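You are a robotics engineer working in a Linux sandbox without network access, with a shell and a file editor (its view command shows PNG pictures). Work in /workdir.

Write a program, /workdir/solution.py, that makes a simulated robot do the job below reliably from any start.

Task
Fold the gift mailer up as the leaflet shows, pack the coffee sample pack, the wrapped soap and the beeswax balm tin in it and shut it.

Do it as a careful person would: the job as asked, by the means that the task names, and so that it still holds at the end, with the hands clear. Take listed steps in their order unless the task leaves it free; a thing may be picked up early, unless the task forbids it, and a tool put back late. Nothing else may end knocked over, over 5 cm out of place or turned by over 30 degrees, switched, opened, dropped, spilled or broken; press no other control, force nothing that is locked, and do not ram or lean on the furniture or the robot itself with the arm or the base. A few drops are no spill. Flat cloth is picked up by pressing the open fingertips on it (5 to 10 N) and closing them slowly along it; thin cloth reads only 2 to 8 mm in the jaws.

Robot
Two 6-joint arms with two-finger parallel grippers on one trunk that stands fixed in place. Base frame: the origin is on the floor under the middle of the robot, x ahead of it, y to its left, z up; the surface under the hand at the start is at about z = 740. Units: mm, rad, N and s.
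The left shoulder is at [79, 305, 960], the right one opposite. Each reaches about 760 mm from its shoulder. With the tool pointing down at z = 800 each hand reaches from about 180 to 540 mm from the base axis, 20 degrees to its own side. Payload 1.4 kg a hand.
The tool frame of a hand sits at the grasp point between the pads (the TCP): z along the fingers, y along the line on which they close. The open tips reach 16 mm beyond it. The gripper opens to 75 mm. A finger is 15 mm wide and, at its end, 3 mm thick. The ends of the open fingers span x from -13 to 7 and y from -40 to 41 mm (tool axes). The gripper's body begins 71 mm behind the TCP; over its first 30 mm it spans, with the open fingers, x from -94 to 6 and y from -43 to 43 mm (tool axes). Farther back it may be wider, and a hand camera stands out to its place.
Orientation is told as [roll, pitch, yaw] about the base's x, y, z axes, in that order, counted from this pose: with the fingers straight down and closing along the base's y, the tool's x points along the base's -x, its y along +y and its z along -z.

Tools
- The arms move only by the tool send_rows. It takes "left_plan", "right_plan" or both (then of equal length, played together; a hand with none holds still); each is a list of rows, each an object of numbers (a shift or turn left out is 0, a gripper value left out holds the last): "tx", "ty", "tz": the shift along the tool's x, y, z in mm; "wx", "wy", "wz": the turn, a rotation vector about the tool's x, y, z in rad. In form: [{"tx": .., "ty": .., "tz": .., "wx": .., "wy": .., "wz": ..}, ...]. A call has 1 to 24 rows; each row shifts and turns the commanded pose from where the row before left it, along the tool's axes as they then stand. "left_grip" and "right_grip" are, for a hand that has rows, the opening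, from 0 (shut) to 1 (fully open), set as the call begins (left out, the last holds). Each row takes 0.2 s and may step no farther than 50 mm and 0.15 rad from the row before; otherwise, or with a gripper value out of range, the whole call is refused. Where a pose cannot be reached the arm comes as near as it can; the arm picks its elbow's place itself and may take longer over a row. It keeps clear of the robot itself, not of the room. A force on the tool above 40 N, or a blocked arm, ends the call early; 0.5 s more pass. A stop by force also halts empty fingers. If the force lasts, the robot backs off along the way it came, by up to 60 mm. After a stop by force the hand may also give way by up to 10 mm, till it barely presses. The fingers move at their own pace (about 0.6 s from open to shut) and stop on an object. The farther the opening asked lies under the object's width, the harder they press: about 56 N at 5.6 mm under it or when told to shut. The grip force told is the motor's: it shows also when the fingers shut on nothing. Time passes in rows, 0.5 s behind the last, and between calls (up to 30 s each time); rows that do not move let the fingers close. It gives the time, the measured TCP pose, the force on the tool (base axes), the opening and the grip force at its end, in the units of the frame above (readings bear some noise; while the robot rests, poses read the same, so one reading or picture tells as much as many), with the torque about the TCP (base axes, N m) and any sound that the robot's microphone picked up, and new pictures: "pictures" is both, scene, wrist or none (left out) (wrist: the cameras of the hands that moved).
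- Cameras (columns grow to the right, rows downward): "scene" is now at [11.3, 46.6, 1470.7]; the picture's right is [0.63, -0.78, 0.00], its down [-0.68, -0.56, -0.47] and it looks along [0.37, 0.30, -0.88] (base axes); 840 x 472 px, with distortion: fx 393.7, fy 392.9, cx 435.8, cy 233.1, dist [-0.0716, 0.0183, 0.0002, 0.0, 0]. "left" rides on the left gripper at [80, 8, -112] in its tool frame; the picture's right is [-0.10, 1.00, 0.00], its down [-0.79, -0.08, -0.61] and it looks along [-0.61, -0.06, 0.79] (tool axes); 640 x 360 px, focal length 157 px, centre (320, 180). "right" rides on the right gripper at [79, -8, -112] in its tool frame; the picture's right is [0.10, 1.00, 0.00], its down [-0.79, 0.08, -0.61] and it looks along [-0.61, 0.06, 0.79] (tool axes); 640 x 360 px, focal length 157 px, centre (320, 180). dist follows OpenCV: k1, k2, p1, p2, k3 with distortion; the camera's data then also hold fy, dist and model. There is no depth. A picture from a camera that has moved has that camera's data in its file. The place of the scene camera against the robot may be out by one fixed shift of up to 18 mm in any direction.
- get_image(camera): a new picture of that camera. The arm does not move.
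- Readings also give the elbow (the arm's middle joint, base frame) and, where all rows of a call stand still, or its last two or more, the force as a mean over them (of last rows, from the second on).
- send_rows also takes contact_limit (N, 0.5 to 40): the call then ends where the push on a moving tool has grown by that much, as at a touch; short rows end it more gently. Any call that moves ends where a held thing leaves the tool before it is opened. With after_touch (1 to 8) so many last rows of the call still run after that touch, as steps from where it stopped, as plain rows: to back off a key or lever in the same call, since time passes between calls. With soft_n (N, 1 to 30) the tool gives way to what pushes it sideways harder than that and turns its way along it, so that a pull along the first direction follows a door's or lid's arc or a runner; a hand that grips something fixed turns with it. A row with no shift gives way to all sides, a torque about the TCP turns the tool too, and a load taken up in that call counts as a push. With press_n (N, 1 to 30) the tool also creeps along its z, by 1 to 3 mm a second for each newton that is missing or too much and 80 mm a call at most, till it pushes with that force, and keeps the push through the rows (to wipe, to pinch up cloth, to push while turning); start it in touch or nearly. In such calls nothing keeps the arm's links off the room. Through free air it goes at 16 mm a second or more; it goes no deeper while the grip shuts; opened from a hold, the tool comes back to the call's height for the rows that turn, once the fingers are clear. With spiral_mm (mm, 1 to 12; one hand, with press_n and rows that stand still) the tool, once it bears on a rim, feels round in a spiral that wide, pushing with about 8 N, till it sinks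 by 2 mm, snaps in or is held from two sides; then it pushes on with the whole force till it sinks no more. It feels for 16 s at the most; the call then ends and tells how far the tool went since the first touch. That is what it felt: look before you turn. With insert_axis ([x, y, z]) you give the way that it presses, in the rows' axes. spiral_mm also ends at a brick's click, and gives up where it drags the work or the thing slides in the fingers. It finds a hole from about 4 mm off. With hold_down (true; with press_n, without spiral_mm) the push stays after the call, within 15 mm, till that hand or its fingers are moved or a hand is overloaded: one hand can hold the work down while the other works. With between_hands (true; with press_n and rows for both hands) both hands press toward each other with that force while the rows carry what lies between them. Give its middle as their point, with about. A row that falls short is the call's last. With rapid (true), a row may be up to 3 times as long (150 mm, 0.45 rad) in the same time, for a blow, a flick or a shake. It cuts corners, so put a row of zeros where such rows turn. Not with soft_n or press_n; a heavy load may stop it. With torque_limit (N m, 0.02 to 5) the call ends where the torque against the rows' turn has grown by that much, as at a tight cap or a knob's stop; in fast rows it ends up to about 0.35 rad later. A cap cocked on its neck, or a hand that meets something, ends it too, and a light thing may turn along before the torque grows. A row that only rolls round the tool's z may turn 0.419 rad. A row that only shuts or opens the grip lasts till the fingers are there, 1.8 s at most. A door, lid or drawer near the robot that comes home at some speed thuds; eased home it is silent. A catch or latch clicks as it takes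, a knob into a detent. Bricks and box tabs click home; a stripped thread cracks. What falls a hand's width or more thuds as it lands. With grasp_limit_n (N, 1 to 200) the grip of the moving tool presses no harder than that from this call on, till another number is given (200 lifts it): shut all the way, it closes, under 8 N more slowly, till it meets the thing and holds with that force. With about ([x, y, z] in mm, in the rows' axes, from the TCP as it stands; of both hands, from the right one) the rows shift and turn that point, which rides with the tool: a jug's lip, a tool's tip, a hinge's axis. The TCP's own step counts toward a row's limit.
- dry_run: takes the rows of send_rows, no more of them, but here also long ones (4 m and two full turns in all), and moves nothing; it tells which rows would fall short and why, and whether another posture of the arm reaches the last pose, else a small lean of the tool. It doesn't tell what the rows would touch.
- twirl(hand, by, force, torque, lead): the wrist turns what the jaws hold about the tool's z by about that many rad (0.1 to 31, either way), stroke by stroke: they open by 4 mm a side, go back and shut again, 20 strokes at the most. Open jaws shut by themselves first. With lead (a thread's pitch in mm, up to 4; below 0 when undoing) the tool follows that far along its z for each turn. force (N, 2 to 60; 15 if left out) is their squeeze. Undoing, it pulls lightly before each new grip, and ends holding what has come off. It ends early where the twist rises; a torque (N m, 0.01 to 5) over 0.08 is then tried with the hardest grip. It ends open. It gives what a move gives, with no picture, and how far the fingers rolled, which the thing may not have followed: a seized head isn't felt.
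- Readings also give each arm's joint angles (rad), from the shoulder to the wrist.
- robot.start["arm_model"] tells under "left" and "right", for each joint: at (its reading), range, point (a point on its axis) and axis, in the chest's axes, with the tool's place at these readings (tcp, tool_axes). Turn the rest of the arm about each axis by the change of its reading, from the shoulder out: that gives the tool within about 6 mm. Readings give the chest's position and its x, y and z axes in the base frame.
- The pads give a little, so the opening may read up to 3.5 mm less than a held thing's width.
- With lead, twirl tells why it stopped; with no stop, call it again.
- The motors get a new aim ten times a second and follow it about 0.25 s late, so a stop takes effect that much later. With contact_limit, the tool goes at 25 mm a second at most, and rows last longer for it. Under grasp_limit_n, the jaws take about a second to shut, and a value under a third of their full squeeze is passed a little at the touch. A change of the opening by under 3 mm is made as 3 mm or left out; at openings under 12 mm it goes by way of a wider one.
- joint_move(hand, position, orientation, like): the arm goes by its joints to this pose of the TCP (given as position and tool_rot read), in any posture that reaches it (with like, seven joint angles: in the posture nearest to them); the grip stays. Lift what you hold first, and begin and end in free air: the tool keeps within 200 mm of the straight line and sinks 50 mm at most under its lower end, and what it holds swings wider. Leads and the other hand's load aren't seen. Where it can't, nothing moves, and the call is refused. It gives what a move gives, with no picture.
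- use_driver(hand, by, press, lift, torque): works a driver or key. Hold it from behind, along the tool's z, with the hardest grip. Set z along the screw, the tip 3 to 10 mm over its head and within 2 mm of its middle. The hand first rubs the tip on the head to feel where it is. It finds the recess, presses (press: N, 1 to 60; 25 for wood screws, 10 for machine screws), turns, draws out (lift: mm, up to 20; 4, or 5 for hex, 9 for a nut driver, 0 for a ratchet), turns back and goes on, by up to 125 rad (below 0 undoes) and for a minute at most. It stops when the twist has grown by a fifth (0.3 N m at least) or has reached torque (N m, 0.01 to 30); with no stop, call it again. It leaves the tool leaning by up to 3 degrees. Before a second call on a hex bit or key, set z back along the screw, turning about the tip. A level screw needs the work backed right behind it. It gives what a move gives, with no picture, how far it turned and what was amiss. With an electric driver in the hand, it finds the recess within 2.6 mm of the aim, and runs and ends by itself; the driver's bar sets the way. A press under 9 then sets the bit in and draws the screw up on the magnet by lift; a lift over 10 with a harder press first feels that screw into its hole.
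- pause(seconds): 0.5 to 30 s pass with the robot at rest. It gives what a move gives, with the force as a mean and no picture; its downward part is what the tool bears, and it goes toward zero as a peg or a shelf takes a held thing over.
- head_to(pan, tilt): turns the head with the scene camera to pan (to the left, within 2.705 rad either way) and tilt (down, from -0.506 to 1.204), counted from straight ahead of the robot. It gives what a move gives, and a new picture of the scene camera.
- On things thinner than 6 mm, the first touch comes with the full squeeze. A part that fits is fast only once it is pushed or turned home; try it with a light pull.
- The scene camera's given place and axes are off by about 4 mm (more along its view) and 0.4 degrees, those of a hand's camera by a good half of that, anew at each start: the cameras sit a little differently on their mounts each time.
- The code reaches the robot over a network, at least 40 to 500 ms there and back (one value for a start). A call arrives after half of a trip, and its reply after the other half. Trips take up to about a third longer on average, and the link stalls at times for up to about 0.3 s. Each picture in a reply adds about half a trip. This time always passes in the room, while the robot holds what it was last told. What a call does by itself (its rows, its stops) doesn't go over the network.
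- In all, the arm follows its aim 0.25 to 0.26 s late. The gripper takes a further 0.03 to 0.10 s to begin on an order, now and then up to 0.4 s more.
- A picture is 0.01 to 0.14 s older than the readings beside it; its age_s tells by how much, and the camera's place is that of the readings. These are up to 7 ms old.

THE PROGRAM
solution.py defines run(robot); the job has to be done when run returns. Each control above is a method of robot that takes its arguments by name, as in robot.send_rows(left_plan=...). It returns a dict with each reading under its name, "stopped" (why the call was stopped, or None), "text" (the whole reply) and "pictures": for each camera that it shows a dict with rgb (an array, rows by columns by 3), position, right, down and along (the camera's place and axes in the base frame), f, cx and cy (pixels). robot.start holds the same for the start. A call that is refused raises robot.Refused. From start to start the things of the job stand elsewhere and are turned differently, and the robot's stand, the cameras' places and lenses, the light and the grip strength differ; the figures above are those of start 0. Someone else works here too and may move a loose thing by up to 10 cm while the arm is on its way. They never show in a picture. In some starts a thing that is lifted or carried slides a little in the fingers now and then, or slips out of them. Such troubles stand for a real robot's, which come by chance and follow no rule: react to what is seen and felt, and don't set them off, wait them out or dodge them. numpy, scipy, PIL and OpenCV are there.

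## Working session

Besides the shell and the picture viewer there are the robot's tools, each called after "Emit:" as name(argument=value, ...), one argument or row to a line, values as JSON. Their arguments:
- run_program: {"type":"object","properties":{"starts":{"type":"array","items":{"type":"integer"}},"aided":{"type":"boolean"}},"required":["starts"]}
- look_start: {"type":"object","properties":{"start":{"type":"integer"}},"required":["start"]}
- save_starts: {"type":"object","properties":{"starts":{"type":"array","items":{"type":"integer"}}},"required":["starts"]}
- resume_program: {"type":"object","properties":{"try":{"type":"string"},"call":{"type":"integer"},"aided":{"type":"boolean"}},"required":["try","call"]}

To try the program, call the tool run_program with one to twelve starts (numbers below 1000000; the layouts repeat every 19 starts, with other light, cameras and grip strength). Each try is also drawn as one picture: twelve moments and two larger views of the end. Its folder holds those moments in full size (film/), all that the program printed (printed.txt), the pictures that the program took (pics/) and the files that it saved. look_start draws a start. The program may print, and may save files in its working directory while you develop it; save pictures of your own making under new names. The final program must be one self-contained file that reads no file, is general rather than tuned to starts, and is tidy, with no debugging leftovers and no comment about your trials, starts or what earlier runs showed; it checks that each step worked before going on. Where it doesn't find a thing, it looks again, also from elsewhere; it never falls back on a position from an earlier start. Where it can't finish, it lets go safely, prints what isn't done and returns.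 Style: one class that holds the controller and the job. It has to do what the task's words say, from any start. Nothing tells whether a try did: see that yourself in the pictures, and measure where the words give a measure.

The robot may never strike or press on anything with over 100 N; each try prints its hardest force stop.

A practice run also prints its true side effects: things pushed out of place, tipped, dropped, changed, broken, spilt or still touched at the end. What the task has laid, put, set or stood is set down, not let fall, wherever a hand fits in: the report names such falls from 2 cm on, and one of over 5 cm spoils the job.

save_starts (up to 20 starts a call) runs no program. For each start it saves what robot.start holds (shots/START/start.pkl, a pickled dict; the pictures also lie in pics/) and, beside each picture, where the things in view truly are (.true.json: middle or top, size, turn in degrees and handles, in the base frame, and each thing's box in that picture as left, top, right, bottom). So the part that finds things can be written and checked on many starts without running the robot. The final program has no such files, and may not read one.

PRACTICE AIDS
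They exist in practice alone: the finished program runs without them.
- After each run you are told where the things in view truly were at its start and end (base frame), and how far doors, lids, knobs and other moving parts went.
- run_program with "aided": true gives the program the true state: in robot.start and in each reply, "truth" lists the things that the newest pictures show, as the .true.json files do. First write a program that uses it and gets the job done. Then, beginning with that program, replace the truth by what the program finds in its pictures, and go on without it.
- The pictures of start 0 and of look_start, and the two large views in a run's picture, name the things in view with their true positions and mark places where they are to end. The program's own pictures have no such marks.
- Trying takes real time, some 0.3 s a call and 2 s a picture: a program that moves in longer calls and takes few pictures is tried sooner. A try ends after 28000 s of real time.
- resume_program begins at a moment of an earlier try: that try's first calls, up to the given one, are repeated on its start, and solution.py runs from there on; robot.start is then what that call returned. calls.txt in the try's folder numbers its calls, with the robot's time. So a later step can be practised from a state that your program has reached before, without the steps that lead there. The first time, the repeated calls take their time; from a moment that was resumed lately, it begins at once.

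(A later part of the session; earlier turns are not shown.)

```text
truly, parts that move: gift mailer left front ear turns from 90 (shut) to 0 (open) degrees: -0 at the start, -8.3 to 157.4 on the way, 89.4 at the end; gift mailer left outer wall turns from 90 (shut) to 0 (open) degrees: -0 at the start, -0 to 90.5 on the way, 89.5 at the end; gift mailer front wall turns from 90 (shut) to 0 (open) degrees: 0 at the start, 0 to 140.5 on the way, 89.2 at the end; gift mailer left wall top turns from 90 (shut) to 0 (open) degrees: -0 at the start, -0 to 97.2 on the way, 86.4 at the end; gift mailer left inner wall turns from 90 (shut) to 0 (open) degrees: -0 at the start, -0 to 107.2 on the way, 92.8 at the end; gift mailer left back ear turns from 90 (shut) to 0 (open) degrees: 0 at the start, -0.8 to 143.4 on the way, 89.4 at the end; gift mailer right front ear turns from 90 (shut) to 0 (open) degrees: -0 at the start, -8.3 to 147.8 on the way, 89.4 at the end; gift mailer back wall turns from 90 (shut) to 0 (open) degrees: -0 at the start, -0 to 139.1 on the way, 91.3 at the end
Could not prise up the front wall this time: the edge of the front wall is not in the fingers.
The mailer is folded, packed and shut.

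start 5867: the program ran to its end; ended at 1054 s after 702 calls; force stops 0; side effects: none; picture: runs/132_start5867/film.png
truly, at the start (base frame, mm): gift mailer middle [347.0, 152.0, 741.0], turned -101.0 degrees; coffee sample pack middle [457.0, -180.0, 756.0], turned -83.0 degrees; gift mailer inside top [351.0, 151.0, 743.0], turned -101.0 degrees; wrapped soap middle [371.0, -191.0, 756.0], turned -83.0 degrees; beeswax balm tin middle [298.0, -200.0, 756.0], turned -83.0 degrees; goods board middle [383.0, -190.0, 744.0], turned -83.0 degrees; gift mailer right outer wall middle [324.0, 39.0, 741.0], turned to -0.0 degrees (shut 90.0, open 0.0); gift mailer right front ear middle [254.0, 62.0, 741.0], turned to -0.0 degrees (shut 90.0, open 0.0); gift mailer right wall top middle [319.0, 10.0, 741.0], turned to -0.0 degrees (shut 90.0, open 0.0); gift mailer front wall middle [273.0, 167.0, 741.0], turned to 0.0 degrees (shut 90.0, open 0.0); gift mailer right back ear middle [399.0, 34.0, 741.0], turned to 0.0 degrees (shut 90.0, open 0.0); gift mailer back wall middle [421.0, 138.0, 741.0], turned to -0.0 degrees (shut 90.0, open 0.0); gift mailer right inner wall middle [313.0, -18.0, 741.0], turned to 0.0 degrees (shut 90.0, open 0.0); gift mailer right lid wing middle [475.0, 29.0, 741.0], turned to 0.0 degrees (shut 90.0, open 0.0); gift mailer lid middle [493.0, 123.0, 741.0], turned to -0.0 degrees (shut 90.0, open 0.0); gift mailer left outer wall middle [369.0, 265.0, 741.0], turned to -0.0 degrees (shut 90.0, open 0.0)
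truly, at the end (base frame, mm): gift mailer right wall top middle [406.0, 4.0, 795.0], turned to 83.4 degrees (shut 90.0, open 0.0); gift mailer right lid wing middle [407.0, 12.0, 773.0], turned to 88.8 degrees (shut 90.0, open 0.0); gift mailer right outer wall middle [407.0, 1.0, 768.0], turned to 89.5 degrees (shut 90.0, open 0.0); gift mailer right inner wall middle [406.0, 8.0, 770.0], turned to 95.7 degrees (shut 90.0, open 0.0); gift mailer lid middle [401.0, 89.0, 792.0], turned to 91.5 degrees (shut 90.0, open 0.0); gift mailer front wall middle [352.0, 86.0, 768.0], turned to 89.2 degrees (shut 90.0, open 0.0); goods board middle [383.0, -189.0, 744.0], turned -83.0 degrees; gift mailer back wall middle [449.0, 92.0, 768.0], turned to 91.3 degrees (shut 90.0, open 0.0); gift mailer left wall top middle [396.0, 174.0, 795.0], turned to 89.1 degrees (shut 90.0, open 0.0); gift mailer left inner wall middle [396.0, 171.0, 769.0], turned to 90.1 degrees (shut 90.0, open 0.0); gift mailer left outer wall middle [396.0, 178.0, 768.0], turned to 89.5 degrees (shut 90.0, open 0.0); checked napkin middle [527.0, 621.0, 765.0], its own corners [[496.0, 624.0, 741.0], [556.0, 548.0, 745.0], [602.0, 624.0, 779.0], [438.0, 653.0, 742.0]], 20% lying open; mailer leaflet middle [717.0, 46.0, 873.0], turned -108.0 degrees
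truly, parts that move: gift mailer right outer wall turns from 90 (shut) to 0 (open) degrees: -0 at the start, -0 to 90.5 on the way, 89.5 at the end; gift mailer right front ear turns from 90 (shut) to 0 (open) degrees: -0 at the start, -8 to 150.4 on the way, 89.4 at the end; gift mailer right wall top turns from 90 (shut) to 0 (open) degrees: -0 at the start, -0.1 to 99.1 on the way, 83.4 at the end; gift mailer front wall turns from 90 (shut) to 0 (open) degrees: 0 at the start, 0 to 140.3 on the way, 89.2 at the end; gift mailer right back ear turns from 90 (shut) to 0 (open) degrees: 0 at the start, -5.8 to 139.6 on the way, 89.4 at the end; gift mailer back wall turns from 90 (shut) to 0 (open) degrees: -0 at the start, -0 to 138.6 on the way, 91.3 at the end; gift mailer right inner wall turns from 90 (shut) to 0 (open) degrees: 0 at the start, 0 to 106.8 on the way, 95.7 at the end; gift mailer right lid wing turns from 90 (shut) to 0 (open) degrees: 0 at the start, -1.4 to 148.7 on the way, 88.8 at the end
Could not pack the beeswax balm tin this time: the beeswax balm tin is not in the fingers.
Could not pack the beeswax balm tin this time: the beeswax balm tin is not in the fingers.
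The mailer is folded, packed and shut.

start 5889: the program ran to its end; ended at 1256 s after 803 calls; force stops 0; side effects: none; picture: runs/132_start5889/film.png
truly, at the start (base frame, mm): gift mailer middle [274.0, 232.0, 741.0], turned -5.0 degrees; coffee sample pack middle [279.0, -133.0, 756.0], turned 152.0 degrees; gift mailer inside top [275.0, 236.0, 743.0], turned -5.0 degrees; wrapped soap middle [319.0, -56.0, 756.0], turned 152.0 degrees; beeswax balm tin middle [353.0, 9.0, 756.0], turned 152.0 degrees; goods board middle [314.0, -66.0, 744.0], turned 152.0 degrees; gift mailer front wall middle [268.0, 157.0, 741.0], turned to 0.0 degrees (shut 90.0, open 0.0); gift mailer right front ear middle [374.0, 149.0, 741.0], turned to -0.0 degrees (shut 90.0, open 0.0); gift mailer left front ear middle [163.0, 167.0, 741.0], turned to -0.0 degrees (shut 90.0, open 0.0); gift mailer back wall middle [281.0, 307.0, 741.0], turned to -0.0 degrees (shut 90.0, open 0.0); gift mailer right outer wall middle [389.0, 222.0, 741.0], turned to -0.0 degrees (shut 90.0, open 0.0); gift mailer left outer wall middle [160.0, 241.0, 741.0], turned to -0.0 degrees (shut 90.0, open 0.0); gift mailer right wall top middle [419.0, 220.0, 741.0], turned to -0.0 degrees (shut 90.0, open 0.0); gift mailer right back ear middle [386.0, 297.0, 741.0], turned to 0.0 degrees (shut 90.0, open 0.0); gift mailer left back ear middle [175.0, 314.0, 741.0], turned to 0.0 degrees (shut 90.0, open 0.0); gift mailer right inner wall middle [448.0, 217.0, 741.0], turned to 0.0 degrees (shut 90.0, open 0.0)
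truly, at the end (base frame, mm): gift mailer left wall top middle [399.0, 289.0, 794.0], turned to 90.7 degrees (shut 90.0, open 0.0); goods board middle [320.0, -72.0, 744.0], turned 155.0 degrees; gift mailer left outer wall middle [398.0, 293.0, 768.0], turned to 89.5 degrees (shut 90.0, open 0.0); gift mailer left lid wing middle [400.0, 280.0, 774.0], turned to 94.8 degrees (shut 90.0, open 0.0); gift mailer left inner wall middle [399.0, 285.0, 769.0], turned to 88.5 degrees (shut 90.0, open 0.0); gift mailer right wall top middle [410.0, 119.0, 795.0], turned to 84.3 degrees (shut 90.0, open 0.0); gift mailer right outer wall middle [410.0, 116.0, 768.0], turned to 89.5 degrees (shut 90.0, open 0.0); gift mailer right inner wall middle [410.0, 123.0, 769.0], turned to 94.8 degrees (shut 90.0, open 0.0); gift mailer right lid wing middle [410.0, 128.0, 773.0], turned to 90.6 degrees (shut 90.0, open 0.0); gift mailer lid middle [405.0, 204.0, 793.0], turned to 91.2 degrees (shut 90.0, open 0.0); gift mailer front wall middle [355.0, 201.0, 768.0], turned to 89.3 degrees (shut 90.0, open 0.0); gift mailer back wall middle [453.0, 207.0, 768.0], turned to 91.2 degrees (shut 90.0, open 0.0); yellow t-shirt middle [487.0, -335.0, 773.0], its own corners (two of the hem, then the upper outer ends) [[490.0, -401.0, 741.0], [492.0, -345.0, 741.0], [585.0, -307.0, 741.0], [409.0, -393.0, 746.0]], the middle of its top edge [493.0, -253.0, 742.0], 20% lying open; checked napkin middle [477.0, 721.0, 765.0], its own corners [[446.0, 724.0, 741.0], [506.0, 648.0, 745.0], [552.0, 724.0, 779.0], [388.0, 753.0, 742.0]], 20% lying open; mailer leaflet middle [694.0, 241.0, 873.0], turned -108.0 degrees
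truly, parts that move: gift mailer front wall turns from 90 (shut) to 0 (open) degrees: 0 at the start, 0 to 146.2 on the way, 89.3 at the end; gift mailer right front ear turns from 90 (shut) to 0 (open) degrees: -0 at the start, -22.5 to 150.8 on the way, 89.4 at the end; gift mailer left front ear turns from 90 (shut) to 0 (open) degrees: -0 at the start, -22.5 to 150.8 on the way, 89.4 at the end; gift mailer back wall turns from 90 (shut) to 0 (open) degrees: -0 at the start, -0 to 137.5 on the way, 91.2 at the end; gift mailer right outer wall turns from 90 (shut) to 0 (open) degrees: -0 at the start, -0 to 90.5 on the way, 89.5 at the end; gift mailer left outer wall turns from 90 (shut) to 0 (open) degrees: -0 at the start, -0 to 90.5 on the way, 89.5 at the end; gift mailer right wall top turns from 90 (shut) to 0 (open) degrees: -0 at the start, -0 to 99.5 on the way, 84.3 at the end; gift mailer right back ear turns from 90 (shut) to 0 (open) degrees: 0 at the start, -4.1 to 146.3 on the way, 89.4 at the end
The mailer is folded, packed and shut.
```

```bash
cd /workdir; for s in 5825 5719; do ls runs/132_start$s/pics | grep png | sort -n | tail -$([ $s = 5825 ] && echo 16 || echo 42) | sed 's/.png//' | tr '\n' ' '; echo; done; tail -52 runs/132_start5825/calls.txt | tr '\n' ';' | sed 's/ s send_rows//g'; echo; grep -n "def carry" -A42 src/f_place.py | cut -d- -f2-; grep -n "def put_board_back" -A22 src/f_room.py | cut -d- -f2-
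```

```text
689_scene 690_left 691_right 694_left 704_scene 706_right 713_left 738_scene 739_left 740_right 742_left 748_right 803_right 806_scene 807_left 808_right 
584_scene 595_scene 597_scene 599_left 610_right 635_scene 636_left 637_right 639_left 650_right 673_scene 674_left 675_right 677_right 685_left 711_scene 712_left 713_right 715_left 721_right 759_right 762_scene 763_left 764_right 766_scene 768_left 769_right 796_scene 798_scene 800_left 801_right 817_scene 819_scene 821_left 822_right 855_scene 857_scene 859_scene 861_left 862_right 892_scene 894_scene 
711 1369.5;712 1371.2;713 1372.8;714 1373.9;715 1375.0;716 1376.2;717 1377.3;718 1378.4;719 1379.5;720 1381.3;721 1383.5;722 1384.6;723 1385.8;724 1387.0;725 1388.1;726 1390.0;727 1392.3;728 1393.7;729 1394.8;730 1396.7;731 1399.0;732 1400.2;733 1402.1;734 1403.5;735 1404.9;736 1406.0;737 1407.2;738 1408.3;739 1409.5;740 1410.6;741 1411.8;742 1412.9;743 1414.0;744 1415.1;745 1416.2;746 1417.3;747 1418.5;748 1419.6;749 1420.8;750 1421.9;751 1425.6;752 1426.7;753 1433.6 s pause;754 1436.2;755 1437.7;756 1440.6 s pause;757 1441.0 s get_image;758 1443.0;759 1446.8;760 1447.2 s get_image;761 1447.8 s get_image;762 1448.5 s get_image;
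141:    def carry(self, route):
        """Takes the mailer by its front wall and slides it along a route."""
        def way(height=0.):
            angle = self['front wall']
            return arc(-35, -1, angle, 26) + height * UP, turned(X, 90 - angle) @ attitude(180, -18)

        self.park({'right': PARKED['right']})
        self.move('left', way(190), way(90), grip=40)
        self.look('left')
        self.move('left', way(45))
        self.steer('left', *way(), within=3)
        self.grip('left', 0, 25)
        self.wait(.8)
        if not 1 < self.reading['left_opening'] < 6:
            raise Setback('the front wall is not in the fingers')
        poses = route[::3].tolist() + [route[-1]]
        self.play({'left': self.along(poses, lambda: self.solve('left', *way(3)))}, step=25)
        self.state[SLOT['box']] = route[-1]
        self.move('left', way())
        self.grip('left', 40)
        self.move('left', way(60), way(190))
109:    def put_board_back(self):
        """Pushes the board back to where it lay, after the shut mailer if that is in its way."""
        self.find_board()
        offsets, left = solid(np.linspace(0, self.displaced, 8)), -self.heading()[:, 0]
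        for aside in range(0, 300, 20):
            if self.clearance(self['box'] + aside * left + offsets, self.footprint(), ['board']).min() > 5:
                break
        shift = -self.displaced / self.board[1]
        if aside:
            self.shove(min(aside + 25, 110) * level(left), level(self.to_world((90, 0, 0))), 12)
        else:
            self.shove_board(shift.real + 0j if abs(shift.real) > 14 else 1j * shift.imag)
```

```bash
cd /workdir; ls; cat src/i_shut.py; cat src/y_job.py src/z_run.py
```

```text
L.py
__pycache__
cam.py
dry.py
dv.py
e1.py
e10.py
e2.py
e3.py
e4.py
e5.py
e6.py
e7.py
e8.py
e9.py
endm.py
err.py
err2.py
fit0.py
fitguard.py
fr.py
fr2.py
fs.py
g.sh
geo.py
guard.npy
guard_data.pkl
kin.py
kin17.pkl
lay.py
lg.sh
lib0.py
lib1.py
lint.py
mk.py
mont.py
mp.py
off.py
old
pics
pk.sh
plot.py
runs
sh.py
shots
show.py
solution.py
solution_120.py
solution_132.py
src
src_102
src_109
src_111
src_120
start0
sub.py
t1.py
t10.py
t11.py
t12.py
t13.py
t14.py
t15.py
t16.py
t17.py
t18.py
t19.py
t2.py
t20.py
t21.py
t22.py
t23.py
t24.py
t25.py
t26.py
t27.py
t28.py
t29.py
t3.py
t30.py
t31.py
t32.py
t33.py
t34.py
t35.py
t36.py
t37.py
t38.py
t39.py
t4.py
t40.py
t41.py
t42.py
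t43.py
t44.py
t45.py
t46.py
t47.py
t48.py
t49.py
t5.py
t50.py
t51.py
t52.py
t53.py
t54.py
t55.py
t56.py
t57.py
t6.py
t7.py
t8.py
t9.py
tk.py
tr.sh
v
x
y

    # ---- Shutting

    def on_lid(self, panel, x, y, gap, lid, tuck=0.):
        return self.on_panel(panel, x, y, gap, {'back wall': 90, 'lid': lid, 'tuck flap': tuck})

    def astride(self, lid, tuck, tilt, opening, push=0., press=0., slack=0., up=0., x=0.):
        """The open fingers over the corner of lid and tuck flap: one pushes on the flap, one presses on the lid."""
        corner, into_lid = self.on_lid('lid', x, 196.8 + CARD / 2, 0, lid)
        into_flap = turned(X, tuck) @ into_lid
        radius = (opening - slack) * cos(lid - tilt) / sin(max(tuck, 90))
        return (corner + radius * np.cross(into_flap, X) + turned(X, tilt) @ vec(0, opening / 2, 2 + up),
                turned(X, tilt) @ attitude(0, 42), push * into_flap + press * into_lid)

    def take_tuck(self):
        """Pinches the creased tuck flap with the right hand and presses the mailer down by it."""
        def way(lid, back=0.):
            tuck = self['tuck flap']
            tool = turned(X, lid + tuck) @ attitude(0, 48)
            return self.on_lid('tuck flap', 40, 196.8 + 24, -CARD / 2, lid, tuck)[0] - back * tool[:, 2], tool

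        self.move('right', way(0, 100), grip=50, grasp_limit_n=200)
        self.look('right')
        self.steer('right', *way(self['lid'] + self['back wall'] - 90), step=20)
        self.grip('right', 0)
        self.wait(.5)
        if not 1 < self.reading['right_opening'] < 6:
            raise Setback('the tuck flap is not in the fingers')
        holder = *way(0), -4.5 * UP
        self.steer('right', *holder, step=8, within=3)
        self.expect('back wall', 89, 3)
        self.expect('lid', 1, 3)
        return holder

    def fold_wing(self, side):
        """Sweeps a wing of the lid in, far enough for it to spring back to square."""
        hand, other = hands(side)

        def way(angle, gap=4., push=None, back=0.):
            along, across = vec(side * cos(angle), -sin(angle), 0), vec(side * sin(angle), cos(angle), 0)
            tool = (turned(UP, -side * np.clip(angle - 110, 0, 40) / 2)
                    @ attitude(90 - 90 * side, side * (60 + .3 * np.clip(angle - 100, 0, 40))))
            return (vec(side * 77.5, 48, 98) + 31 * along + gap * across - back * tool[:, 2], tool,
                    -(1.5 + angle / 90 if push is None else push) * across)

        holder = self.take_lid(side) if side > 0 else self.take_tuck()
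        start = max(self[f'{hand} lid wing'] - 10, 0)
        self.move(hand, way(start, 20, 0, 80), grip=0)
        self.look(hand, shift=4)
        self.move(hand, way(start, 20, 0), step=30)
        self.steer(hand, *way(start, 14, 0))
        self.expect(f'{hand} lid wing', 88, 10)
        self.follow(hand, way, [(start,), (156,)], holder)
        self.wait(4)
        self.move(hand, way(125, 4, 1.5), way(100, 4, .3), way(85, 8, 0), way(85, 20, 0), step=15)
        self.move(other, holder)
        self.move(hand, way(85, 20, 0, 70), step=30)
        if side > 0:
            self.drop_lid(side)
        else:
            self.move(other, holder[:2])
            self.grip(other, 40)
            self.move(other, (holder[0] - 90 * holder[1][:, 2], holder[1]))

    def crease_tuck(self):
        """Bends the tuck flap over, so that later it yields before the lid does."""
        def way(tuck, up=0., push=None):
            push = min(tuck / 10 - 1, 2.9 + tuck / 45) if push is None else push
            return self.astride(2, tuck, 4, 36, push, 0, np.interp(tuck, (95, 105), (5, 2)), up, 25)

        holder = self.take_lid(1)
        start = max(self['tuck flap'] - 5, 20)
        point, tool, _ = way(start)
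        self.move('right', (point + (90, 16, 9), tool), grip=36)
        self.look('right', shift=4)
        self.move('right', (point + (0, 16, 4), tool), step=25)
        self.steer('right', point + (0, 10, 4), tool)
        self.expect('tuck flap', 72, 10)
        self.follow('right', way, [(start,), (121,)], holder, boost=4)
        self.wait(3)
        self.move('right', way(95, 0, 2.5), way(70, 0, .3), way(58, 8, 0), step=15)
        self.move('left', holder)
        point, tool, _ = way(58, 14)
        self.move('right', (point, tool), (point + (90, 0, 20), tool), step=30)
        self.drop_lid(1)

    def shut(self):
        """Swings the lid down and presses it home, more than once if a wing has caught on one of the goods."""
        def way(lid, tilt, press, gap=3.):
            point, into_lid = self.on_lid('lid', 0, 101.9 + 70, gap, lid)
            return point, turned(X, tilt) @ attitude(0, 42), press * into_lid

        spot, grasp, _ = holder = vec(-85, -5, 56), facing(-1, 30, 22), vec(2, 0, -14)
        self.move('left', (spot + (-50, -30, 120), grasp), (spot + (-10, -10, 50), grasp), grip=0, step=30)
        self.look('left')
        self.steer('left', spot + 8 * UP, grasp, step=25)
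        self.move('left', (spot, grasp, -3 * UP), holder, step=8)
        if self['lid'] < 62:
            self.swing_lid(holder)
            self.move('right', way(68, 30, 2.5), way(69, 15, 3), pad=-15.5, step=8)
        else:
            self.move('right', way(self['lid'], 10, 0, 110), way(self['lid'], 10, 0, 20), pad=-15.5, grip=31, step=30)
        for _ in range(3):
            if self.follow('right', way, [(69, 15, 3), (78, 0, 5), (90, -8, 7)], holder, .5, -15.5, 6):
                break
            self.move('right', way(75, 5, 0, 12), pad=-15.5, step=12)
        self.move('right', way(91, -8, 12), pad=-15.5, step=8)
        # The left finger stands right beside the lid and could drag it up, so it leaves while the lid is still held down.
        self.move('left', (spot, grasp), (spot + (-8, 0, 20), grasp), (spot + (-50, -30, 120), grasp), step=15)
        self.move('right', way(91, -8, 12), pad=-15.5, step=8)
        self.wait(6)
        angle = 90 - max(self.tip('right', -15.5)[2] - 60, 0)       # the lid's top lies some 55 mm high when it is home
        self.move('right', way(90, -8, 0), way(90, -8, 0, 35), pad=-15.5, step=15)
        self.expect('lid', angle, 3)
        self.expect('tuck flap', 178 - angle, 5)
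        self.home = angle > 88 and self.gap_shade() < .7
        self.move('right', (vec(60, -20, 165), attitude(0, 42)), step=25)

    def gap_shade(self):
        """Looks across the lid's front corner, where a black gap opens unless the lid is down. Tells how much darker
        than the lid the darkest spot there is."""
        self.move('right', (vec(35, -65, 100), attitude(0, 42)), step=20)
        self.wait(2)
        camera = self.corrected(self.look('right')[0])
        corner = self.to_world([[(x, y, 54) for x in range(58, 74, 2) for y in range(-42, 20, 2)]])
        brightness = np.sort(sampled(camera['tones'], project(camera, corner)[0])[0, :, 0])
        return brightness[-40] - brightness[3]

    def swing_lid(self, holder):
        """Keeps the tuck flap bent under while it swings the lid down, till the flap is behind the front wall."""
        def bent(lid, tuck, tilt, flap_moment, lid_moment):
            radius = 31 * cos(lid - tilt) / sin(tuck)
            lever = 95 - 31 * sin(lid - tilt) + radius * cos(tuck)
            push = flap_moment / radius
            return self.astride(lid, tuck, tilt, 31, push, max(lid_moment - push * (radius + 95 * cos(tuck)), 0) / lever)

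        def over(tuck, push=0., up=0.):
            return self.astride(lid, tuck, 4 + lid / 2.2, 40, push, slack=8, up=up)

        lid = max(self['lid'] + self['back wall'] - 90, 0)
        point, tool, _ = over(self['tuck flap'], up=12)
        self.move('right', (point + (60, 0, 50), tool), grip=40)
        self.look('right', shift=3)
        start = self['tuck flap'] - 6
        self.steer('right', *over(self['tuck flap'], up=12))
        if not self.follow('right', over, [(start, 0), (max(start + 8, 80), 1), (max(start + 12, 95), 2.8), (111, 4.3)],
                           holder, .5):
            raise Setback('the tuck flap does not bend under')
        self.grip('right', 31)
        knots = np.array([(1, 112, 4, 150, 20), (15, 112, 8, 150, 60), (45, 112, 25, 150, 110), (67, 110, 40, 145, 145)])
        self.expect('lid', 45, 20)
        if not self.follow('right', bent, knots[np.searchsorted(knots[1:, 0], lid):], holder, .5):
            raise Setback('the lid does not swing down')

    # ---- The job

    def get_ready(self):
        """Finds the blank, the goods and what is in the way, from another angle if need be."""
        self.park(PARKED)
        start = self.state.copy(), self.covariance.copy()
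        for pan in PANS:
            self.turn_head(pan)
            shot = self.shoot('scene')
            self.state, self.covariance = start[0].copy(), start[1].copy()
            self.expect('box', (380, 180, 0), 1)
            if self.search_mailer(shot, np.arange(-180, 180, 4), 300) > .7:
                self.balance(shot)
                if self.find_goods(shot):
                    row = np.array([level(place) for place, _ in self.goods.values()])
                    first, last = row[list(np.unravel_index(np.abs(row - row[:, None]).argmax(), (3, 3)))]
                    self.board = (first + last) / 2, (last - first) / abs(last - first)
                    return self.map_table(shot)
        raise Setback('the mailer and the goods are not all to be seen')

    def withdraw(self):
        """Puts back what the hands have picked up, lets go of whatever else they touch and takes them up and away."""
        for hand in HANDS:
            way_back = self.taken.pop(hand, None)
            with contextlib.suppress(*self.troubles):
                self.play({hand: [self.joints(hand)]}, step=15)
                if way_back and self.reading[hand + '_opening'] > 25:
                    self.move(hand, (vec(*self.tip(hand)[:2], 90), self.tool(hand)), step=15)
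                    self.play({hand: way_back}, step=15)
            tip, tool = self.tip(hand), self.tool(hand)
            out = tip - 70 * tool[:, 2] + 10 * UP
            with contextlib.suppress(*self.troubles):
                if self.reading[hand + '_opening'] > 1:         # the lightest pinch would lift the mailer
                    self.release(hand, 16)
                for point in (out, vec(*out[:2], max(out[2], 190))) * bool(tip[2] < 220):
                    self.move(hand, (point, tool), step=25)

    def attempt(self, what, action, *values):
        try:
            action(*values)
        except self.troubles as setback:
            print(f'Could not {what} this time: {setback}.')
            self.withdraw()

    def steps(self):
        """The steps in their order: what each is called, whether it is done, its stage, what does it, and the
        creases that it changes."""
        def step(what, done, stage, action, *values, creases=()):
            return what, done, stage, functools.partial(action, *values), creases

        walls = ['front wall', 'back wall']
        raised = min(self[wall] for wall in walls) > 68 or self['right front ear'] > 30
        yield step('make room', self.roomy, None, self.make_room)
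        for name in self.goods:
            near = self['front wall'] > 11 or self.in_reach(name, 'right', 9) or not self.in_reach(name, 'left', -15)
            yield step(f'bring the {name} within reach', near, 'walls', self.fetch, name)
        yield step('prise up the front wall', self['front wall'] > 11, 'walls', self.prise, 'front wall', -30,
                   creases=['front wall'])
        yield step('prise up the tuck flap', self['tuck flap'] > 13 or self['back wall'] > 20, 'walls', self.prise,
                   'tuck flap', -20, creases=['tuck flap'])
        yield step('raise the walls', raised, 'walls', self.raise_walls, creases=walls + ['lid'])
        for side, name in (1, 'right'), (-1, 'left'):
            ears = [f'{name} front ear', f'{name} back ear']
            done = min(self[ear] for ear in ears) > SET or self[f'{name} outer wall'] > 30
            yield step(f'fold in the {name} ears', done, 'sides', self.fold_ears, side, creases=ears)
        for side, name in (-1, 'left'), (1, 'right'):
            yield step(f'roll the {name} side wall', name in self.locked, 'sides', self.roll_side, side,
                       creases=[f'{name} {crease}' for crease in LOCKED])
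        for name in GOODS:
            yield step(f'pack the {name}', name in self.packed, 'packing', self.pack, name)
        lowered = self['lid'] > 62
        creased = lowered or self['tuck flap'] > 60
        yield step('fold in the right wing', creased or self['right lid wing'] > 80, 'packing', self.fold_wing, 1,
                   creases=['right lid wing'])
        yield step('crease the tuck flap', creased or self['left lid wing'] > 40, 'packing', self.crease_tuck,
                   creases=['tuck flap'])
        yield step('fold in the left wing', lowered or self['left lid wing'] > 80, 'packing', self.fold_wing, -1,
                   creases=['left lid wing'])
        yield step('shut the lid', self.home and self['lid'] > 84, 'packing', self.shut, creases=['lid', 'tuck flap'])
        yield step('put the board back', abs(self.displaced) < 20, None, self.put_board_back)

    def advance(self):
        """Works at the first step that is not done, and looks at what came of it. Tells whether there was one."""
        what, _, stage, action, creases = next((step for step in self.steps() if not step[1]), [None] * 5)
        if what:
            self.tries[what] += 1
            if self.tries[what] > 6:
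                raise Setback(f'six tries to {what} have failed')
            if stage:
                self.bring(stage)
            self.attempt(what, action)
            self.survey(creases)
        return bool(what)

    def work(self):
        try:
            self.get_ready()
            while self.advance():
                pass
        except self.troubles as setback:
            print(f'Giving up: {setback}.')
            self.withdraw()
            print('Not done:', ', '.join(what for what, done, *_ in self.steps() if not done) + '.')
        else:
            print('The mailer is folded, packed and shut.')


def run(robot):
    MailerJob(robot).work()
```

```bash
cd /workdir; cat src/f_room.py; cat mp.py; cat y/probe.py
```

```text
    # ---- Making room

    def stance(self, shift, rear, height=0., least=4.):
        """How best to push something by the shift, at the middle of its rear and at this height: the hand, its axes,
        its opening, and where the fingertips start and end. None where no arm is left with the least room."""
        shift = solid(shift) @ self.heading()
        ahead, bearing = unit(shift), np.angle(level(shift), True)
        point = self.to_box(solid(rear)) * (1, 1, 0) + height * UP
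        options = []
        for hand, (turn, leans) in itertools.product(HANDS, PUSHES.items()):
            sideways = abs(turn) == 90
            start, end = point - (24 - 5 * sideways) * ahead, point + shift - (7 - 4 * sideways) * ahead
            for lean in leans:
                tool = attitude(bearing + turn, *(lean * ahead[:2]))
                room = min(self.command(hand, place + rise * UP, tool)[1] for place in (start, end) for rise in (0, 130))
                if room > least and not (height and lean > 0):
                    options.append((min(room, 12) - abs(lean + 12) / 6 - abs(turn) / 45 - 9 * sideways,
                                    hand, tool, 0 if sideways else 72, start, end))
        return max(options, key=lambda option: option[0])[1:] if options else None

    def shove(self, shift, rear, height=0.):
        """Slides the board or the mailer by the shift, with the fingertips set against its rear."""
        stance = self.stance(shift, rear, height) or self.stance(shift, rear, height, -8)
        if not stance:
            raise Setback('no hand gets behind what is to be pushed')
        hand, tool, opening, start, end = stance
        ahead = unit(end - start)
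        self.park(WATCHING)
        self.look(*HANDS)
        self.park(PARKED)
        self.move(hand, (start + 130 * UP, tool), (start + 60 * UP, tool), grip=opening, grasp_limit_n=200)
        self.steer(hand, start + 25 * UP, tool, step=20, within=3)
        self.move(hand, (start + 15 * UP, tool), step=10)
        sag = (self.tip(hand) - start - 15 * UP) * UP
        self.move(hand, (start - sag, tool), (start - sag, tool, -4 * UP), step=8)
        start[2] = end[2] = self.tip(hand)[2] + 1 - sag[2]
        self.move(hand, (start, tool, -1.5 * UP), step=8)
        self.follow(hand, lambda share: (start + share * (end - start), tool, 2.5 * ahead - 1.5 * UP), [(0,), (1,)], boost=5)
        point = self.tip(hand) - 10 * ahead
        self.move(hand, (point + 3 * UP, tool), (point + 50 * UP, tool), step=15)
        self.move(hand, (point + 120 * UP, tool))

    def board_push(self, shift, moved=0j):
        """Shift and rear of the board for a push along it (a real shift) or across it (an imaginary one)."""
        middle, axis = self.board
        return axis * shift, middle + axis * (moved - shift / abs(shift) * BOARD[bool(shift.imag)] / 2)

    def shove_board(self, shift):
        """Slides the board along or across itself, and finds it again."""
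        middle, axis = self.board
        self.shove(*self.board_push(shift))
        self.board = middle + axis * shift, axis
        self.find_board()
        self.displaced += self.board[0] - middle

    def find_board(self):
        """Fits the board's outline to a scene picture, near where it should lie, and maps the table anew."""
        self.park(PARKED)
        shot = self.shoot('scene')
        middle, axis = self.board
        ridges = self.ridges(self.corrected(shot), solid(middle, TABLE + BOARD[2]), 100)
        rim, along = board_rim()
        _, shift, axis = max(((*overlay(ridges, rim * turn, along * turn, np.abs(along)), turn)
                              for turn in axis * np.exp(1j * np.radians(np.arange(-30, 31, 2)))), key=lambda fit: fit[0])
        self.board = middle + shift, axis
        self.map_table(shot)

    def in_reach(self, name, hand, margin=0., offset=0.):
        """Whether the hand can take one of the goods, shifted by the offset, while the mailer stands to be packed."""
        return self.along([np.add(STATIONS['packing'][0], (0, -margin / 2, 0))],
                          lambda: bool(self.grasps(name, hand, self.goods[name][0] + offset, 2 + margin / 3)))[0]

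    def suits(self, shift, margin):
        """Whether the board, shifted so, leaves every station free by the margin and has the goods within reach."""
        offset = solid(shift)
        for best, _, most, worksites, angles in STATIONS.values():
            poses = np.array([(best[0] - 2 * nearer, most[1] - margin, best[2]) for nearer in (0, margin)]) - offset
            if self.clearance(poses, np.r_[self.footprint(angles, 40), worksites], ['board']).min() < 10:
                return False
        return all(any(self.in_reach(name, hand, margin, offset) for hand in HANDS[::-1]) for name in GOODS)

    def can_slide(self, shift):
        """Whether the board can be pushed across and then along itself by the shift, and later back again."""
        middle, axis = self.board
        rim, across = middle + axis * board_rim()[0], 1j * shift.imag
        offsets = solid(axis * np.r_[np.linspace(0, across, 5), np.linspace(across, shift, 8)])
        rooms = (self.clearance(self['box'] - offsets, self.footprint(), ['board']),
                 self.clearance(offsets, rim, ['leaflet', 'clutter']))
        back = -self.displaced / axis - shift
        pushes = (across, 0), (shift - across, across), (back.real, shift), (1j * back.imag, shift + back.real)
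        return ((rim + axis * shift).real.min() > 200 and all(room.min() >= min(room[0] - 5, 12) for room in rooms)
                and all(self.stance(*self.board_push(*push)) for push in pushes if abs(push[0]) > 14))

    def make_room(self):
        """Pushes the board with the goods aside, by no more than is needed, if it is in the way or too far off."""
        ticks = np.arange(-220, 221, 20)
        shifts = sorted((ticks[:, None] + 1j * ticks).ravel(), key=lambda shift: abs(shift.real) + abs(shift.imag))
        if not self.suits(0j, 12 * bool(self.displaced)):
            for margin, shift in itertools.product((30, 15, 5), shifts[1:]):
                if self.suits(self.board[1] * shift, margin) and self.can_slide(shift):
                    self.find_board()
                    self.shove_board(1j * shift.imag or shift)
                    if not self.find_goods(self.shoot('scene')):
                        raise Setback('the goods are not all to be seen')
                    return
        self.roomy = True

    def put_board_back(self):
        """Pushes the board back to where it lay, after the shut mailer if that is in its way."""
        self.find_board()
        offsets, left = solid(np.linspace(0, self.displaced, 8)), -self.heading()[:, 0]
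        for aside in range(0, 300, 20):
            if self.clearance(self['box'] + aside * left + offsets, self.footprint(), ['board']).min() > 5:
                break
        shift = -self.displaced / self.board[1]
        if aside:
            self.shove(min(aside + 25, 110) * level(left), level(self.to_world((90, 0, 0))), 12)
        else:
            self.shove_board(shift.real + 0j if abs(shift.real) > 14 else 1j * shift.imag)
"""mp.py DIR names... -> v/a.png"""
import sys,cv2,numpy as np
ims=[]
for n in sys.argv[2:]:
    im=cv2.resize(cv2.imread(f'runs/{sys.argv[1]}/pics/{n}.png'),(640,360));cv2.putText(im,n,(5,20),0,.6,(0,255,255),2);ims.append(im)
while len(ims)%2: ims.append(ims[0]*0)
cv2.imwrite('v/a.png',np.vstack([np.hstack(ims[i:i+2]) for i in range(0,len(ims),2)]))
def run(robot):
    s = robot.start
    print(*[(k, s[k]) for k in ('left_position', 'left_tool_rot', 'left_force', 'right_position', 'right_force')])
    seen = {}
    for c in ('scene', 'left', 'right'):
        for t in robot.get_image(camera=c).get('truth', []):
            seen[t['name']] = t
    print([(n[12:], t.get('now')) for n, t in seen.items() if n.startswith('gift') and abs(t.get('now') or 0) > 1], seen.get('gift mailer'))
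    raise SystemExit(1)
```

```bash
cd /workdir; python mp.py 132_start5825 738_scene 739_left 740_right 742_left 748_right 803_right 806_scene 808_right; sed -n '705,770p' runs/132_start5825/calls.txt | cut -c1-150
```

```text
705 1361.1 s send_rows
706 1362.3 s send_rows
707 1363.8 s send_rows
708 1365.1 s send_rows
709 1366.5 s send_rows
710 1368.0 s send_rows
711 1369.5 s send_rows
712 1371.2 s send_rows
713 1372.8 s send_rows
714 1373.9 s send_rows
715 1375.0 s send_rows
716 1376.2 s send_rows
717 1377.3 s send_rows
718 1378.4 s send_rows
719 1379.5 s send_rows
720 1381.3 s send_rows
721 1383.5 s send_rows
722 1384.6 s send_rows
723 1385.8 s send_rows
724 1387.0 s send_rows
725 1388.1 s send_rows
726 1390.0 s send_rows
727 1392.3 s send_rows
728 1393.7 s send_rows
729 1394.8 s send_rows
730 1396.7 s send_rows
731 1399.0 s send_rows
732 1400.2 s send_rows
733 1402.1 s send_rows
734 1403.5 s send_rows
735 1404.9 s send_rows
736 1406.0 s send_rows
737 1407.2 s send_rows
738 1408.3 s send_rows
739 1409.5 s send_rows
740 1410.6 s send_rows
741 1411.8 s send_rows
742 1412.9 s send_rows
743 1414.0 s send_rows
744 1415.1 s send_rows
745 1416.2 s send_rows
746 1417.3 s send_rows
747 1418.5 s send_rows
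748 1419.6 s send_rows
749 1420.8 s send_rows
750 1421.9 s send_rows
751 1425.6 s send_rows
752 1426.7 s send_rows
753 1433.6 s pause
754 1436.2 s send_rows
755 1437.7 s send_rows
756 1440.6 s pause
757 1441.0 s get_image
758 1443.0 s send_rows
759 1446.8 s send_rows
760 1447.2 s get_image
761 1447.8 s get_image
762 1448.5 s get_image
```

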